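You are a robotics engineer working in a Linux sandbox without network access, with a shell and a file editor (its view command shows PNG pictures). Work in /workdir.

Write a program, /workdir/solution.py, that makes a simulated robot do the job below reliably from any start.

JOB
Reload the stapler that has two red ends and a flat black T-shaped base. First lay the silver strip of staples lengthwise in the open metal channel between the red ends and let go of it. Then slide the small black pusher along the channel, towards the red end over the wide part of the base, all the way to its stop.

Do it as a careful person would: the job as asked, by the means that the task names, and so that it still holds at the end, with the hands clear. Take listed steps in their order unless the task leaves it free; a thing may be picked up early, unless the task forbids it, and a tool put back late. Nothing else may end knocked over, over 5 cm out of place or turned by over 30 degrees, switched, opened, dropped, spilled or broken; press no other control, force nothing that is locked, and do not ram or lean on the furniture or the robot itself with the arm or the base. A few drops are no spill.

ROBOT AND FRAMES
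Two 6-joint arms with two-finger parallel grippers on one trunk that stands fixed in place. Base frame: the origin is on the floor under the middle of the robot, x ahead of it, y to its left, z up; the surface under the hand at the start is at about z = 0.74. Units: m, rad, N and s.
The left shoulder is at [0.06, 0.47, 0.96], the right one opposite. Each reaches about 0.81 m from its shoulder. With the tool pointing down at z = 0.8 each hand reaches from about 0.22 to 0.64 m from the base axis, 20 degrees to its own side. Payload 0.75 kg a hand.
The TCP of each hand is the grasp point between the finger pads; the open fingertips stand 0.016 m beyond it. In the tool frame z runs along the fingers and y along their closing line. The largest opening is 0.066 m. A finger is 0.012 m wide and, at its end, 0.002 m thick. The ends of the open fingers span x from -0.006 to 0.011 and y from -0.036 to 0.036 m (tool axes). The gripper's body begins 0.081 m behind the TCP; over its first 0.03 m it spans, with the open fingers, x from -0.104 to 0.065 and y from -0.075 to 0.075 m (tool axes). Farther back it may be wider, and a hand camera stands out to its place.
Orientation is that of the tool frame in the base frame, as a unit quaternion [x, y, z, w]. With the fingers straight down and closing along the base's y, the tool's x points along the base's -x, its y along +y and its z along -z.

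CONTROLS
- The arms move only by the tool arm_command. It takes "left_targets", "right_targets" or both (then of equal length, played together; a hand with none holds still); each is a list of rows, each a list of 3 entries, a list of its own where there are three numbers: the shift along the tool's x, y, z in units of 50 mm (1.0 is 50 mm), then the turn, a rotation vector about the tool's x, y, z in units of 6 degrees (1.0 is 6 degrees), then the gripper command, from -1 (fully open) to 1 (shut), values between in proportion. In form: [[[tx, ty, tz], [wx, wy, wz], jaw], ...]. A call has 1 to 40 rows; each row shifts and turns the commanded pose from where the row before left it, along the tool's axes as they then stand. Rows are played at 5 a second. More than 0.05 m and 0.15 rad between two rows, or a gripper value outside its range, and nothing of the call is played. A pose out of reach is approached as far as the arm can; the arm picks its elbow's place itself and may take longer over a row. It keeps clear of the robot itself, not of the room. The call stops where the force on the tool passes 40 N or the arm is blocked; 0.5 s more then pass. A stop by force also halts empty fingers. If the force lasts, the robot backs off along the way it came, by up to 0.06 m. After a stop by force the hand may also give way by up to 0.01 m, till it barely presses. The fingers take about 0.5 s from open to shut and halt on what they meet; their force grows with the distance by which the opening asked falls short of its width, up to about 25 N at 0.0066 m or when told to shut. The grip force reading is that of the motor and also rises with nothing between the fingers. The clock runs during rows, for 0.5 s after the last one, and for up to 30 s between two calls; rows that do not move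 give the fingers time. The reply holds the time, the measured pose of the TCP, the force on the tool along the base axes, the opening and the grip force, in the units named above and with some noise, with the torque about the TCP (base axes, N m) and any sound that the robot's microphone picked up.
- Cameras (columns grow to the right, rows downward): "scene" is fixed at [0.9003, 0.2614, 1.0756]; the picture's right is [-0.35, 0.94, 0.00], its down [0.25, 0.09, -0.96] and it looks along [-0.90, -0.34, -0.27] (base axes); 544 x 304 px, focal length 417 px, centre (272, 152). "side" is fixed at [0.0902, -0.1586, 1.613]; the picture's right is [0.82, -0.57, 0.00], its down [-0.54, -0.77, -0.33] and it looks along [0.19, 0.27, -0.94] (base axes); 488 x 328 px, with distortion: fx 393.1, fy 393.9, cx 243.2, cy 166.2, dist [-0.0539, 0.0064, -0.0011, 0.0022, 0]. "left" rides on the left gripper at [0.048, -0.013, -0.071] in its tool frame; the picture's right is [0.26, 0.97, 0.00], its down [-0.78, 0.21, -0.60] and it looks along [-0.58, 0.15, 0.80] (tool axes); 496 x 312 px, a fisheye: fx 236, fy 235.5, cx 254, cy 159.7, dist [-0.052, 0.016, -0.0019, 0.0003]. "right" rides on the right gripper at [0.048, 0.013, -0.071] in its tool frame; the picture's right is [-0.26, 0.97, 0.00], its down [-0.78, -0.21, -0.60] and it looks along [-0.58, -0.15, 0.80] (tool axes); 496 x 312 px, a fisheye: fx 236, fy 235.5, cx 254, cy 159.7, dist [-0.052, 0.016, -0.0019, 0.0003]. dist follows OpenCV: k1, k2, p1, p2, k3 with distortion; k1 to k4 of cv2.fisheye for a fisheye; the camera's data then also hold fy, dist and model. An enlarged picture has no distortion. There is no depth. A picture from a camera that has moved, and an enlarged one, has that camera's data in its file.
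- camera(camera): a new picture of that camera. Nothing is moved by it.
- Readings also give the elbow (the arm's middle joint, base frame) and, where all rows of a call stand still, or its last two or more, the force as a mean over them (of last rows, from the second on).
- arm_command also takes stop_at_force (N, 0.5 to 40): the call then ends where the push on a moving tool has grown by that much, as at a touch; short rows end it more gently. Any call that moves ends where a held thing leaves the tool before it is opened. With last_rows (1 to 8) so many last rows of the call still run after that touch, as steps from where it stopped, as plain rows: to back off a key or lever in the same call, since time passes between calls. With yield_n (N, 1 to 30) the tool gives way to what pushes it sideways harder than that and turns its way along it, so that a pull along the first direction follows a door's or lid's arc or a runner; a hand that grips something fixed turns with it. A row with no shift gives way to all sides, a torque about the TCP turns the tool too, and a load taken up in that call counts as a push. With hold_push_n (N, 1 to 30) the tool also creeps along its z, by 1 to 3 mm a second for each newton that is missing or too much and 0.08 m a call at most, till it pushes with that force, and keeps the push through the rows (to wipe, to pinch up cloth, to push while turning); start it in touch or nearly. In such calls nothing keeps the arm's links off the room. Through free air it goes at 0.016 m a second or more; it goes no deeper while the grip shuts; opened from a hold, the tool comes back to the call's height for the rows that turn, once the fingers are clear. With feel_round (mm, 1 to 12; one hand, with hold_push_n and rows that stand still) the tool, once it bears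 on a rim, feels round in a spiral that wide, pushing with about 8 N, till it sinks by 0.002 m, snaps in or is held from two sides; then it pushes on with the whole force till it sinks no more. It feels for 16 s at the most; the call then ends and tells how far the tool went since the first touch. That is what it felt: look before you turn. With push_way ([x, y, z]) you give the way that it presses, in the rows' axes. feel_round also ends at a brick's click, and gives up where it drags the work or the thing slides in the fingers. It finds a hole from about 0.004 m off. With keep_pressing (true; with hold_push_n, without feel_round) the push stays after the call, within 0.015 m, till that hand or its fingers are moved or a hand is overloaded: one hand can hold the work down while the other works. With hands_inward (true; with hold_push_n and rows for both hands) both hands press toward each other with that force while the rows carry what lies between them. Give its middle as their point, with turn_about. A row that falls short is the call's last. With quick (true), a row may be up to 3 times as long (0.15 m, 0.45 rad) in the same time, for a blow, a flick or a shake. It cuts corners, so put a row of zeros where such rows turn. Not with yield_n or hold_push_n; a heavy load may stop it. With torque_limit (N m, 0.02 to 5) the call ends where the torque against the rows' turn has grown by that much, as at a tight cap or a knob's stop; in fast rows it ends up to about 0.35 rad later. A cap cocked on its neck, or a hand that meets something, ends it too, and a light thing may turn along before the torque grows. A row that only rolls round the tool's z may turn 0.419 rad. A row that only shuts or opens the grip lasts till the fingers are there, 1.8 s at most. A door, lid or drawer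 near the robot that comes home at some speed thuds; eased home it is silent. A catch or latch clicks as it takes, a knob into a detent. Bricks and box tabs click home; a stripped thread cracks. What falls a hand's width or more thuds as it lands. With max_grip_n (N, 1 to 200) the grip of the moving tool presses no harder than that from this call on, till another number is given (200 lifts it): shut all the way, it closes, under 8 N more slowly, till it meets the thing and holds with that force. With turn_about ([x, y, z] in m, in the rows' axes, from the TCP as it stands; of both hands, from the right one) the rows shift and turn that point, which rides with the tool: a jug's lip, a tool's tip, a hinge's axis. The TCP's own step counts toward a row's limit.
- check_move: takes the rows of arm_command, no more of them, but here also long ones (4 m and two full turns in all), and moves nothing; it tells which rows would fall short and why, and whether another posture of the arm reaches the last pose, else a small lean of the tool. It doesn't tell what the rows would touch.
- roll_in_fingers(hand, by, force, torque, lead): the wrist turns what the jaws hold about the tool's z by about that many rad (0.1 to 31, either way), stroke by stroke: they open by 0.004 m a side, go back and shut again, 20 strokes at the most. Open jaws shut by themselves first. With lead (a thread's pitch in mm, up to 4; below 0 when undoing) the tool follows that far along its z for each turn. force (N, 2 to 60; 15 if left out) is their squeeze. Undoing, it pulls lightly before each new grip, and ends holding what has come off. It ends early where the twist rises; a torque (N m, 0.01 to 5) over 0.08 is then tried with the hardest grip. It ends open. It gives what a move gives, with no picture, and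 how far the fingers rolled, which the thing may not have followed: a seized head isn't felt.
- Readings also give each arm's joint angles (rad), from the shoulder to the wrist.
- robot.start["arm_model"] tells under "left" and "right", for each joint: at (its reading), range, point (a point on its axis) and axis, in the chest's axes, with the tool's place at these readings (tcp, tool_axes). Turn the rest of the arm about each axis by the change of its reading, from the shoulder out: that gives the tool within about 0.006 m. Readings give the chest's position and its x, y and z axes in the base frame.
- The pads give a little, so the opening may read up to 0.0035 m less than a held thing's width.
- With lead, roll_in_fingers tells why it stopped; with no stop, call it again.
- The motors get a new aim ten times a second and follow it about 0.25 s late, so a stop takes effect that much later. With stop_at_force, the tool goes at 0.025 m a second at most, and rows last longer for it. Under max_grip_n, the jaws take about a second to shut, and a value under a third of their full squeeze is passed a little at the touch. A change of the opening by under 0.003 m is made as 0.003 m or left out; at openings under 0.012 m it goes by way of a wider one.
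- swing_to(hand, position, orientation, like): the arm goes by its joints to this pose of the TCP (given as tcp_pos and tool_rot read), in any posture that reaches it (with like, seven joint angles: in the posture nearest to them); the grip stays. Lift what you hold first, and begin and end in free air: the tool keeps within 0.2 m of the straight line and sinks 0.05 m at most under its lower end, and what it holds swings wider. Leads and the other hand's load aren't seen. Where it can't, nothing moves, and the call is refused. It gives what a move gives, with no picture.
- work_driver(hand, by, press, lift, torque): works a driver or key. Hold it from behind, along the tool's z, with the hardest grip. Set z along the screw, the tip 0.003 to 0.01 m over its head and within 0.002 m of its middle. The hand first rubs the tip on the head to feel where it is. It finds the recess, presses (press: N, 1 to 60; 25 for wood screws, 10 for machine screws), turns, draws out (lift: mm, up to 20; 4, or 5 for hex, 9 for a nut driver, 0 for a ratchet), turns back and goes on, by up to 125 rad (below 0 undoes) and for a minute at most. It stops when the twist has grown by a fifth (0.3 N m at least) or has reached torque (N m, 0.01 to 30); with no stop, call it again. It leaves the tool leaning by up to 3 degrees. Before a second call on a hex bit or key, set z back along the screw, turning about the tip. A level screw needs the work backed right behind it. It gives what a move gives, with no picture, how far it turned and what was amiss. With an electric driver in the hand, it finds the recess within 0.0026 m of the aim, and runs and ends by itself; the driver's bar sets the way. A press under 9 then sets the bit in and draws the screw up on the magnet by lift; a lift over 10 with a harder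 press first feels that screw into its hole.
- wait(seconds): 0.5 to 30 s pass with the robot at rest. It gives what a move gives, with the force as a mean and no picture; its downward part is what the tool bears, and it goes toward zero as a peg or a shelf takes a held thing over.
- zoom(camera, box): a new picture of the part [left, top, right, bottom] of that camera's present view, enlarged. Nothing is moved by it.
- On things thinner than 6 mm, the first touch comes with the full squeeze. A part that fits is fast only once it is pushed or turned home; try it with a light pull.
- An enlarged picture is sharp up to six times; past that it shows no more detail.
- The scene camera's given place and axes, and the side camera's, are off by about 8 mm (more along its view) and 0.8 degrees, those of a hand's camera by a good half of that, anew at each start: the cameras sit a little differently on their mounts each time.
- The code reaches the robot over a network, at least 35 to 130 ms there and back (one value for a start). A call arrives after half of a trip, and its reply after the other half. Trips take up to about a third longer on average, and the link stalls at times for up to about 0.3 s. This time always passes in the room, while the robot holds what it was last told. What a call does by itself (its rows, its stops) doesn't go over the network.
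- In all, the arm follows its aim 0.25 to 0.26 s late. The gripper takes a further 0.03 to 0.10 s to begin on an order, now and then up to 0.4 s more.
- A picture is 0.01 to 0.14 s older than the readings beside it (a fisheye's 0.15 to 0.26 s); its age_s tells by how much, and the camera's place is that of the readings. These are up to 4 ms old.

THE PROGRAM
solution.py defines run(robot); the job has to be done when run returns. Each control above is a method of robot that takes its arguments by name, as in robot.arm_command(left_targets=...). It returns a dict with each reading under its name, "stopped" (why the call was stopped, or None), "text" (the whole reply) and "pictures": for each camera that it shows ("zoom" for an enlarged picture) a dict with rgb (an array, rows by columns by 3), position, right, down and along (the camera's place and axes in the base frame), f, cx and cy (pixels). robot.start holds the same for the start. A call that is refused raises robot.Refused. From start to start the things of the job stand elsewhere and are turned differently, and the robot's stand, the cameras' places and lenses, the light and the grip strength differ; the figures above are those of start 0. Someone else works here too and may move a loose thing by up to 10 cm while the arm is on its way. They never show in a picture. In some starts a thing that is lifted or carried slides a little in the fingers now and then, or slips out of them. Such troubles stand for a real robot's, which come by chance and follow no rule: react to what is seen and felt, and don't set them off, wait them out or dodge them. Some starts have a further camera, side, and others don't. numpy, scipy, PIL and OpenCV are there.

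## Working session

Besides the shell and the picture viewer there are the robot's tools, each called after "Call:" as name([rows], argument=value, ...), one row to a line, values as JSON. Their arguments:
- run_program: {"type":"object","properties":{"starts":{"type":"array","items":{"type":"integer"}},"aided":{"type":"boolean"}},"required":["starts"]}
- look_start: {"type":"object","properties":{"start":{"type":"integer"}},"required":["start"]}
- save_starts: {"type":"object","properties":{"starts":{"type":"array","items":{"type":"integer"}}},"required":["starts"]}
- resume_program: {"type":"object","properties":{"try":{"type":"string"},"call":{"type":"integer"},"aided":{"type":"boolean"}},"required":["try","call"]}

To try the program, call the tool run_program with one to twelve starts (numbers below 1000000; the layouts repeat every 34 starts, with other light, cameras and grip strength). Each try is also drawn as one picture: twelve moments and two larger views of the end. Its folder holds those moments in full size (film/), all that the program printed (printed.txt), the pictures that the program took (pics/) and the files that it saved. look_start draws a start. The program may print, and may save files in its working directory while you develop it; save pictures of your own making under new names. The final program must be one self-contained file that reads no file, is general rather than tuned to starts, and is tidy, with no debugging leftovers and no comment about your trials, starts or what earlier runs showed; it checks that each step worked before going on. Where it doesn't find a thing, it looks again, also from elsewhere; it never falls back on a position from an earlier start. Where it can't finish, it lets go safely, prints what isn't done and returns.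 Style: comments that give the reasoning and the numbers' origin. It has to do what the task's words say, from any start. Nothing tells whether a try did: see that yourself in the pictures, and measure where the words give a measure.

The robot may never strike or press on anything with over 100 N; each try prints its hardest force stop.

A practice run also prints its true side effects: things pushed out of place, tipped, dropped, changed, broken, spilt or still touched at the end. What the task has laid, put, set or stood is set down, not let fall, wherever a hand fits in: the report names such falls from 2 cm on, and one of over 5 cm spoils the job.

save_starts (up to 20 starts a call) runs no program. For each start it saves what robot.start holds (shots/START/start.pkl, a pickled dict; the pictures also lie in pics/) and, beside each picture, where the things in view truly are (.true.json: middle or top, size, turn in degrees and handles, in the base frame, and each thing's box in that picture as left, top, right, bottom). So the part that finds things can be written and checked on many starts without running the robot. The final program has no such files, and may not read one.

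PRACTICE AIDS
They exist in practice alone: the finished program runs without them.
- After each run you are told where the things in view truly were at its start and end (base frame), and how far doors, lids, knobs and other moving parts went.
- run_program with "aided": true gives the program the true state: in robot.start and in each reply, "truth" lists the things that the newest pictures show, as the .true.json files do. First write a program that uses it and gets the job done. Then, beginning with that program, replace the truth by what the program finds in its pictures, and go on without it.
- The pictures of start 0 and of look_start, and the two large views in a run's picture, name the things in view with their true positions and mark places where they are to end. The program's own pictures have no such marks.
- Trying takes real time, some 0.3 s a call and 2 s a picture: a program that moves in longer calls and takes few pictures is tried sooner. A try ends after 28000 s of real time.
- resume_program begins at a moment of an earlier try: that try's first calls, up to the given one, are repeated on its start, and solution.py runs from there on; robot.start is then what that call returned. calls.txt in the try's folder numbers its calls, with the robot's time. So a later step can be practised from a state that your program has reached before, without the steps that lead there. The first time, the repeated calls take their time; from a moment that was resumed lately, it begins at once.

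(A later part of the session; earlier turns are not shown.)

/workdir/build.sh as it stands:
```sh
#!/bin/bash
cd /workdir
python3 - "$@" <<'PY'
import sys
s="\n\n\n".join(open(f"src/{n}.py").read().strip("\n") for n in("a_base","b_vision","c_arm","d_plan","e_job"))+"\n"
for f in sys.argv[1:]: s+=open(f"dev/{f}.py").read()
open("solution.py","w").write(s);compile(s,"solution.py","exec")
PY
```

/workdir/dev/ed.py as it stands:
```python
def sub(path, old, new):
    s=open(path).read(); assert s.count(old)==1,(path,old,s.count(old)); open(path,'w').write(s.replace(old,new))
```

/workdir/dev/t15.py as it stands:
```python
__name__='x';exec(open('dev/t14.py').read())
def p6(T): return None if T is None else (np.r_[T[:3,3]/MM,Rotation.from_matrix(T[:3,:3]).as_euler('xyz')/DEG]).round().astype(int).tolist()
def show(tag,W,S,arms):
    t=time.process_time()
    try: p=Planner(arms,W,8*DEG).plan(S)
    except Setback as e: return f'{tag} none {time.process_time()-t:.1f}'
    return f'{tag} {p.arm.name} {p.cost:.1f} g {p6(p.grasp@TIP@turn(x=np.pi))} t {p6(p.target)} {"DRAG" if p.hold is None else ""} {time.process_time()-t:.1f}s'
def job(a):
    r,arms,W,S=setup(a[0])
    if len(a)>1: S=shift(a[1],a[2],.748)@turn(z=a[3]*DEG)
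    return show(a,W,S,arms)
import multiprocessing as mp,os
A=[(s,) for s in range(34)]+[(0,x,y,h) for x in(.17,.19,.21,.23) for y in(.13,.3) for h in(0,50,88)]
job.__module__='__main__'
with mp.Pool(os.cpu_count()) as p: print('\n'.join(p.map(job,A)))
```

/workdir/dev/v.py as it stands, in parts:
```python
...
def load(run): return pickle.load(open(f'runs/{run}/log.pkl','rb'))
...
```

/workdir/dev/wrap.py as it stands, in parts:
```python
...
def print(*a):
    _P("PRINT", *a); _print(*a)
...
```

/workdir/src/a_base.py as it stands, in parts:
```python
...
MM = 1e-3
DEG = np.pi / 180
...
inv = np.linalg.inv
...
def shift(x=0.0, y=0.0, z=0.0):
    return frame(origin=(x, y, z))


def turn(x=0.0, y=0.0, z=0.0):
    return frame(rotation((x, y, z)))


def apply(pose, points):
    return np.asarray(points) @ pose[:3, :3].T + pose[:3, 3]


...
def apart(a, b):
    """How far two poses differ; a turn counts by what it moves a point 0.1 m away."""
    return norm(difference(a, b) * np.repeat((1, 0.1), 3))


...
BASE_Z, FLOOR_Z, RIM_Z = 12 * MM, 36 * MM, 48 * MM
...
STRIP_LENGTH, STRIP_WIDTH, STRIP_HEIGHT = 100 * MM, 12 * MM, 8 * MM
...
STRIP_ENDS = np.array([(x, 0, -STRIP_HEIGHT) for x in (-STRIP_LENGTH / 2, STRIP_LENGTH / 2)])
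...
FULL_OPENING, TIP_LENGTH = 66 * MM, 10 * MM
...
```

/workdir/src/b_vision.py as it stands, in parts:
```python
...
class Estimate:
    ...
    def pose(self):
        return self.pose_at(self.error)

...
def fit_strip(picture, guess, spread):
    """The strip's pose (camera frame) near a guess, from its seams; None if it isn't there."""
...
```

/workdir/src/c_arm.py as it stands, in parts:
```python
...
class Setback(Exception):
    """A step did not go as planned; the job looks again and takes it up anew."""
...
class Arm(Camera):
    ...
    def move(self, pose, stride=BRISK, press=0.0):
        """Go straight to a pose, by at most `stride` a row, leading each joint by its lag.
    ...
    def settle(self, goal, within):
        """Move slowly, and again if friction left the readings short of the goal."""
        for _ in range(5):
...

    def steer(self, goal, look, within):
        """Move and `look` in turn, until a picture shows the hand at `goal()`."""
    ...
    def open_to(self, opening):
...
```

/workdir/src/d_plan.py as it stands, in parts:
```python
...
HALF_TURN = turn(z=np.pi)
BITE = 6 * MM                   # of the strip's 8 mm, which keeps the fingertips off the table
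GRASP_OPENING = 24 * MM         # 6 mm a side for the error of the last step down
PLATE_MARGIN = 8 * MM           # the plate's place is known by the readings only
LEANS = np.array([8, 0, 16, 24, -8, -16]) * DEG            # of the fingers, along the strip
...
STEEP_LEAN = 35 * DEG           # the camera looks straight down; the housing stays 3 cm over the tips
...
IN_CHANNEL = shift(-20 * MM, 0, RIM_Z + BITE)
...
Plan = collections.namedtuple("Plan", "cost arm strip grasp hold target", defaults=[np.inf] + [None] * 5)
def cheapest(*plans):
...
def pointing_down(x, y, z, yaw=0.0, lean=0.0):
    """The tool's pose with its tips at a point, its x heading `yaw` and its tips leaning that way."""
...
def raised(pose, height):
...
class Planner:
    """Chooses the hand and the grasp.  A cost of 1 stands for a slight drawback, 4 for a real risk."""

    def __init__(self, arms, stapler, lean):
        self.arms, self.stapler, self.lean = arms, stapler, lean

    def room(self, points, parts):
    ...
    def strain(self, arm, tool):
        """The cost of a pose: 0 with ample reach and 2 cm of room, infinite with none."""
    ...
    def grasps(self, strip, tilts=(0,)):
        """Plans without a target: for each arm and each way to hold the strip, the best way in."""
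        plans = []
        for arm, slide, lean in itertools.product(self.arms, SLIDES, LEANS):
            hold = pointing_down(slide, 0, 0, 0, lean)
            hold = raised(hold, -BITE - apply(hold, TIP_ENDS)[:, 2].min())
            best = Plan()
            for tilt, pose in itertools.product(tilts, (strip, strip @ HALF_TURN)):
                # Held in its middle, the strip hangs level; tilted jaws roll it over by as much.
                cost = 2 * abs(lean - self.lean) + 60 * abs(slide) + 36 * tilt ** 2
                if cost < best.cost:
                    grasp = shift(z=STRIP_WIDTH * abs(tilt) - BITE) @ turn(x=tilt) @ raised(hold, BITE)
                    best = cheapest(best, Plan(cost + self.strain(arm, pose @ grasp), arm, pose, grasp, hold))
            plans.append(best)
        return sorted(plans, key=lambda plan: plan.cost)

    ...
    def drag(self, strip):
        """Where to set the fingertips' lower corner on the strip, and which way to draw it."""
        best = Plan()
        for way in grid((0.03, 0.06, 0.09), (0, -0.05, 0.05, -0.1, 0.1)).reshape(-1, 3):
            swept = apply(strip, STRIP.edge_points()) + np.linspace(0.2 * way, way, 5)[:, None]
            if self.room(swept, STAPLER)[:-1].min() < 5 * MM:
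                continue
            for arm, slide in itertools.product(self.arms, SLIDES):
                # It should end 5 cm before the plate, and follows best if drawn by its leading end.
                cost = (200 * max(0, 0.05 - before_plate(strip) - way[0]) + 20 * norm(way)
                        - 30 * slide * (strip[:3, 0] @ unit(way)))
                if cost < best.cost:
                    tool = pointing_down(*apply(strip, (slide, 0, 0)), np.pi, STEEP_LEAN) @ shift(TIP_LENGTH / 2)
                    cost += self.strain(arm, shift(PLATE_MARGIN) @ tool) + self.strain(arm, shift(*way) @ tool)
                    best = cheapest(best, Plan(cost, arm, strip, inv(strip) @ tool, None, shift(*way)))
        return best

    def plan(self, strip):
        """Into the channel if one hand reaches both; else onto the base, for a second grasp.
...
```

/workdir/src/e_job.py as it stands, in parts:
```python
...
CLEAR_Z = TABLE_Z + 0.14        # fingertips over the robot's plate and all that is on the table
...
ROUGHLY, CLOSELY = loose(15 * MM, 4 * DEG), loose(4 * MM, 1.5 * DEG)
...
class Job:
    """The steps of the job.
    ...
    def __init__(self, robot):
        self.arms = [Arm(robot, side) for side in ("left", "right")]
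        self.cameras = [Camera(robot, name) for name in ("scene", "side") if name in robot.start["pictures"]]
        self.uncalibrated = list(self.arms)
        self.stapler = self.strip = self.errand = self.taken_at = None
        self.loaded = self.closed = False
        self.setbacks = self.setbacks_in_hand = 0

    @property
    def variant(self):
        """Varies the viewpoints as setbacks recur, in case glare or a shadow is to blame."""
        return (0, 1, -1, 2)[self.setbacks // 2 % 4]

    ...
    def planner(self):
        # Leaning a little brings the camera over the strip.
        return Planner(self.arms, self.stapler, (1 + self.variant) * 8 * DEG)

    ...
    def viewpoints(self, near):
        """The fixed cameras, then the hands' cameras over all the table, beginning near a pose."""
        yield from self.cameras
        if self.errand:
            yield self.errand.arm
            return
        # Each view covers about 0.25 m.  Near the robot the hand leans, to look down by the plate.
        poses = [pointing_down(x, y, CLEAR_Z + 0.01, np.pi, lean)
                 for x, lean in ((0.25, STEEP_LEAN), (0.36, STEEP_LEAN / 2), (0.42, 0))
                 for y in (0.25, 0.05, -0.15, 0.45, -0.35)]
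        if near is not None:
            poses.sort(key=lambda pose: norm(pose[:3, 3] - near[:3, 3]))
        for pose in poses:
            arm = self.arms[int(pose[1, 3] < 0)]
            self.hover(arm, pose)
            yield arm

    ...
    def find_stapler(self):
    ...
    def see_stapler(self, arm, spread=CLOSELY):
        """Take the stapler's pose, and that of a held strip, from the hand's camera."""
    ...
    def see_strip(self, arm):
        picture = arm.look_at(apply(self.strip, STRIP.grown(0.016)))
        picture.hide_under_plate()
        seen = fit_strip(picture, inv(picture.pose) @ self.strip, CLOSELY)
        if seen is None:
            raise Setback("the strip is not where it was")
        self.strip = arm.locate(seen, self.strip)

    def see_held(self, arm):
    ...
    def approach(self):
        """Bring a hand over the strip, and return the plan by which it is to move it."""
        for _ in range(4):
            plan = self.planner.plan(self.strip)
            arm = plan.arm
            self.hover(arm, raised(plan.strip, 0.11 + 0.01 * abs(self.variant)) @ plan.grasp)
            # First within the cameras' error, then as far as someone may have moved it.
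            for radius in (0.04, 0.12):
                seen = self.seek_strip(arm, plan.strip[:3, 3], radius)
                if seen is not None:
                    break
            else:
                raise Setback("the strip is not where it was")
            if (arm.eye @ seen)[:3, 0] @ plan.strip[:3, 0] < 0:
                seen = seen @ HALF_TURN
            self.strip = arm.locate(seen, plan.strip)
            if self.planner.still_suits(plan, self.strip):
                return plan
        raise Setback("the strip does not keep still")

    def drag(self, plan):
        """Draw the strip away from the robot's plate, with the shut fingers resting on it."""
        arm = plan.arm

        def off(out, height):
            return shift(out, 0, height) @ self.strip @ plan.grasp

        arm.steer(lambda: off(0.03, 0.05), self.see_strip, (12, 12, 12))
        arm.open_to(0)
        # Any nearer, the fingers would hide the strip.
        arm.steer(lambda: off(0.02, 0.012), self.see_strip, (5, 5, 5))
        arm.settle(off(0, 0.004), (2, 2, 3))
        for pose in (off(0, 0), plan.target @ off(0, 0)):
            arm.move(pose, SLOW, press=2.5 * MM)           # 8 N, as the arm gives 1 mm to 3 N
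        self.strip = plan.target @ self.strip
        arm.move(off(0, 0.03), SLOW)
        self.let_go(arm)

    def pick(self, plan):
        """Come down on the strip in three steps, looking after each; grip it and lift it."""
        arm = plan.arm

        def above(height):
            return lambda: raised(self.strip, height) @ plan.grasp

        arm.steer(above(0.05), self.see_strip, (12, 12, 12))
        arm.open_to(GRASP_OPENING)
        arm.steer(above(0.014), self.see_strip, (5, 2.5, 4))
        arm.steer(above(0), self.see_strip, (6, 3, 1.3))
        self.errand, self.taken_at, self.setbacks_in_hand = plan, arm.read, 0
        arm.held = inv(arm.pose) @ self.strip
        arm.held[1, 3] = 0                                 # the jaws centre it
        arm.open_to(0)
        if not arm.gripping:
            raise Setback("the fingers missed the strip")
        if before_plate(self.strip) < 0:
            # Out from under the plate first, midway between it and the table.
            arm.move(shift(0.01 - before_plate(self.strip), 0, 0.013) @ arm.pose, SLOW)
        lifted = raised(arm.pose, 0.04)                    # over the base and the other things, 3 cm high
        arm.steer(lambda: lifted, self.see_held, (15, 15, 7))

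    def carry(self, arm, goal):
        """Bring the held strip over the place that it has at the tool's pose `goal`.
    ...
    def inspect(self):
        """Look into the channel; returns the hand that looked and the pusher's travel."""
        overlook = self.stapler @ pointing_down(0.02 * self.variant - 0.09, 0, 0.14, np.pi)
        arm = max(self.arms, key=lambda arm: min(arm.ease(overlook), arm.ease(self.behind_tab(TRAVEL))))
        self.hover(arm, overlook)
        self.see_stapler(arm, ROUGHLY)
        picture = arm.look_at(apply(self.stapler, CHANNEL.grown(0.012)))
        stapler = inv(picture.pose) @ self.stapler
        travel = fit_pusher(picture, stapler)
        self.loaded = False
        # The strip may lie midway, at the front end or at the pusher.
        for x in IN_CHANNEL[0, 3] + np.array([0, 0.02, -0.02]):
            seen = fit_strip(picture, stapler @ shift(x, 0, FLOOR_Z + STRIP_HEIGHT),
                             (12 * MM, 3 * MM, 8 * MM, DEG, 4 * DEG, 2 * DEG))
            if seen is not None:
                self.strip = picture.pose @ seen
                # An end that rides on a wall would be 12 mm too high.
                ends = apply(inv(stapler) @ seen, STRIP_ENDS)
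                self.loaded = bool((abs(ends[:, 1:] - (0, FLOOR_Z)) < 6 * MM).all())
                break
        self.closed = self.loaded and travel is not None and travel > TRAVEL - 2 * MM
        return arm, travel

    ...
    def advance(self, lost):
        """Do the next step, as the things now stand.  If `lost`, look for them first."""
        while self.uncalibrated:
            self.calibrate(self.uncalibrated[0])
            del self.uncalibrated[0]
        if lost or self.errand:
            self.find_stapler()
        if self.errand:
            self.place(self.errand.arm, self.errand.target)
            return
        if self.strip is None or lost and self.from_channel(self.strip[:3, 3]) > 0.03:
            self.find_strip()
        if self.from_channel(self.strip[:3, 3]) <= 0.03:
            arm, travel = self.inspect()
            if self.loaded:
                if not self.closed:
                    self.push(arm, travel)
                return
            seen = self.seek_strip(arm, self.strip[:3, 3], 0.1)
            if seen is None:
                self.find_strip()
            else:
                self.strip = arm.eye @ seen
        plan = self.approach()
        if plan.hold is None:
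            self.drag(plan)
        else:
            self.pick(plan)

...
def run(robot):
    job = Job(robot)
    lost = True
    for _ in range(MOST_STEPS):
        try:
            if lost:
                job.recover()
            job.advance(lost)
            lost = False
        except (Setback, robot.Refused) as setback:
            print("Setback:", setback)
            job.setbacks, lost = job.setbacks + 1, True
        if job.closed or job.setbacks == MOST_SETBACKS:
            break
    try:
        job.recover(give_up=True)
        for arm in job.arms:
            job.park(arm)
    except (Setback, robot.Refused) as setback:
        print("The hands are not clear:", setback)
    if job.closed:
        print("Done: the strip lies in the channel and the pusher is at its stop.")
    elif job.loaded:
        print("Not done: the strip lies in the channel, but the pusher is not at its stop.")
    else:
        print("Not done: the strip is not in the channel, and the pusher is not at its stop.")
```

```bash
cd /workdir && python3 - <<'E'
exec(open('dev/ed.py').read())
P,J='src/d_plan.py','src/e_job.py'
sub(P,"BITE = 6 * MM                   # of the strip's 8 mm, which keeps the fingertips off the table",
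      "BITE = 6.8 * MM                 # of the strip's 8 mm: deep, as it may slide down, yet off the table")
sub(P,'''    def __init__(self, arms, stapler, lean):
        self.arms, self.stapler, self.lean = arms, stapler, lean
''','''    def __init__(self, arms, stapler, tried):
        self.arms, self.stapler, self.tried = arms, stapler, tried

    def staleness(self, tool):
        """The cost of taking hold much as before: glare or a reach that failed would fail again."""
        return sum(2 * np.exp(-(apart(tool, pose) / 0.02) ** 2) for pose in self.tried)
''')
sub(P,'''                # Held in its middle, the strip hangs level; tilted jaws roll it over by as much.
                cost = 2 * abs(lean - self.lean) + 60 * abs(slide) + 36 * tilt ** 2
                if cost < best.cost:
                    grasp = shift(z=STRIP_WIDTH * abs(tilt) - BITE) @ turn(x=tilt) @ raised(hold, BITE)
                    best = cheapest(best, Plan(cost + self.strain(arm, pose @ grasp), arm, pose, grasp, hold))
''','''                # A slight lean brings the camera over the strip; held in its middle, it hangs level;
                # tilted jaws roll it over by as much; and the less it has to be turned, the better.
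                cost = (2 * abs(lean - LEANS[0]) + 60 * abs(slide) + 36 * tilt ** 2
                        + 0.15 * (1 + pose[:3, 0] @ self.stapler[:3, 0]))
                if cost < best.cost:
                    grasp = shift(z=STRIP_WIDTH * abs(tilt) - BITE) @ turn(x=tilt) @ raised(hold, BITE)
                    cost += self.strain(arm, pose @ grasp) + self.staleness(pose @ grasp)
                    best = cheapest(best, Plan(cost, arm, pose, grasp, hold))
''')
sub(P,'''                    tool = pointing_down(*apply(strip, (slide, 0, 0)), np.pi, STEEP_LEAN) @ shift(TIP_LENGTH / 2)
                    cost += self.strain(arm, shift(PLATE_MARGIN) @ tool) + self.strain(arm, shift(*way) @ tool)
''','''                    spot = apply(strip, (slide, 0, 0))
                    tool = pointing_down(*spot, np.pi, STEEP_LEAN) @ shift(TIP_LENGTH / 2)
                    cost += self.staleness(tool) + self.strain(arm, shift(*way) @ tool)
                    cost += self.strain(arm, shift(PLATE_MARGIN) @ tool)       # no margin to spare here
''')
sub(J,'''        # Leaning a little brings the camera over the strip.
        return Planner(self.arms, self.stapler, (1 + self.variant) * 8 * DEG)''','''        return Planner(self.arms, self.stapler, self.tried)''')
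sub(J,'''        self.setbacks = self.setbacks_in_hand = 0
''','''        self.setbacks = self.setbacks_in_hand = 0
        self.tried = []                                    # the tool's poses for all grasps so far
''')
sub(J,'''    def variant(self):
        """Varies the viewpoints as setbacks recur, in case glare or a shadow is to blame."""
        return (0, 1, -1, 2)[self.setbacks // 2 % 4]''','''    def aside(self):
        """Shifts the viewpoints as setbacks recur, in case glare or a shadow is to blame."""
        return shift(*np.array([0.02, 0.02, 0]) * (0, 1, -1)[self.setbacks // 2 % 3])''')
sub(J,'''poses = [pointing_down(x, y, CLEAR_Z''','''poses = [self.aside @ pointing_down(x, y, CLEAR_Z''')
sub(J,'0.11 + 0.01 * abs(self.variant)','0.11')
sub(J,'pointing_down(0.02 * self.variant - 0.09, 0, 0.14, np.pi)','self.aside @ pointing_down(-0.09, 0, 0.14, np.pi)')
sub(J,'''            else:
                raise Setback("the strip is not where it was")
''','''            else:
                self.tried.append(plan.strip @ plan.grasp)
                raise Setback("the strip is not where it was")
''')
sub(J,'''        plan = self.approach()
''','''        plan = self.approach()
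        self.tried.append(self.strip @ plan.grasp)
''')
sub(J,'''        arm.steer(above(0.05), self.see_strip, (12, 12, 12))
        arm.open_to(GRASP_OPENING)
''','''        arm.open_to(GRASP_OPENING)
        arm.steer(above(0.05), self.see_strip, (12, 12, 12))
''')
sub(J,'press=2.5 * MM)           # 8 N, as the arm gives 1 mm to 3 N','press=5 * MM)             # up to 15 N, as the arm gives 1 mm to 3 N')
sub(J,'raised(arm.pose, 0.04)                    # over','raised(arm.pose, 0.045)                   # over')
sub(J,'''        self.loaded = False
        # The strip may lie midway, at the front end or at the pusher.
        for x in IN_CHANNEL[0, 3] + np.array([0, 0.02, -0.02]):
            seen = fit_strip(picture, stapler @ shift(x, 0, FLOOR_Z + STRIP_HEIGHT),
                             (12 * MM, 3 * MM, 8 * MM, DEG, 4 * DEG, 2 * DEG))
            if seen is not None:
                self.strip = picture.pose @ seen
                # An end that rides on a wall would be 12 mm too high.
                ends = apply(inv(stapler) @ seen, STRIP_ENDS)
                self.loaded = bool((abs(ends[:, 1:] - (0, FLOOR_Z)) < 6 * MM).all())
                break
''','''        midway = shift(IN_CHANNEL[0, 3] + (travel or 0) / 2, 0, FLOOR_Z + STRIP_HEIGHT)
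        seen = fit_strip(picture, stapler @ midway, (12 * MM, 3 * MM, 8 * MM, DEG, 4 * DEG, 2 * DEG))
        self.loaded = False
        if seen is not None:
            self.strip = picture.pose @ seen
            # An end that rides on a wall would be 12 mm too high.
            ends = apply(inv(stapler) @ seen, STRIP_ENDS)
            self.loaded = bool((abs(ends[:, 1:] - (0, FLOOR_Z)) < 6 * MM).all())
''')
sub(J,'''        if lost or self.errand:
            self.find_stapler()''','''        if lost:
            self.find_stapler()''')
sub(J,'40, 14 ','40, 12 ')
sub('dev/t15.py','Planner(arms,W,8*DEG)','Planner(arms,W,[])')
E
cat > dev/x_drop.py <<'E'

# dev: let the strip fall once, at a place that depends on the start
_place = Job.place
_DROPS = [(-20, 0, 80, 0), (-20, 7, 70, 0), (-20, 0, 55, 12), (-20, 13, 80, 0), (60, 10, 80, 0), (120, 30, 80, 0), (170, 40, 40, 30), (-20, -30, 80, 0), (10, 4, 80, 3), (-20, -9.5, 52, 0)]
def _drop(self, arm, target):
    if not hasattr(self, "dropped"):
        self.dropped = True
        x, y, z, h = _DROPS[_WHICH(arm.robot.start)]
        print("DROP", x, y, z, h)
        self.carry(arm, self.stapler @ target @ inv(arm.held)); self.see_stapler(arm, ROUGHLY)
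        if z < 60 and x > 50: arm.move(self.stapler @ shift(x * MM, y * MM, .09) @ turn(z=np.pi + h * DEG) @ inv(arm.held))
        arm.settle(self.stapler @ shift(x * MM, y * MM, z * MM + .008) @ turn(z=np.pi + h * DEG) @ inv(arm.held), (3, 1.5, 2))
        arm.open_to(.016); arm.open_to(0)
        raise Setback("dropped")
    _place(self, arm, target)
Job.place = _drop
def _WHICH(start):
    c = [t["centre"] for t in start["truth"] if t["name"] == "staple strip"][0]
    return _STRIPS.index(c[:2])
E
python3 - <<'E'
import json,glob
S=[]
for s in (0,1,2,3,5,6,7,8,10,12):
    for f in glob.glob(f'/workdir/shots/{s}/pics/*.true.json'):
        for t in json.load(open(f))['things']:
            if t['name']=='staple strip': a=t
    S.append(a['centre'][:2])
open('/workdir/dev/x_drop.py','a').write(f'_STRIPS = {S}\nMOST_SETBACKS = 5\n')
E
./build.sh x_drop wrap
```

```text
(no output)
```

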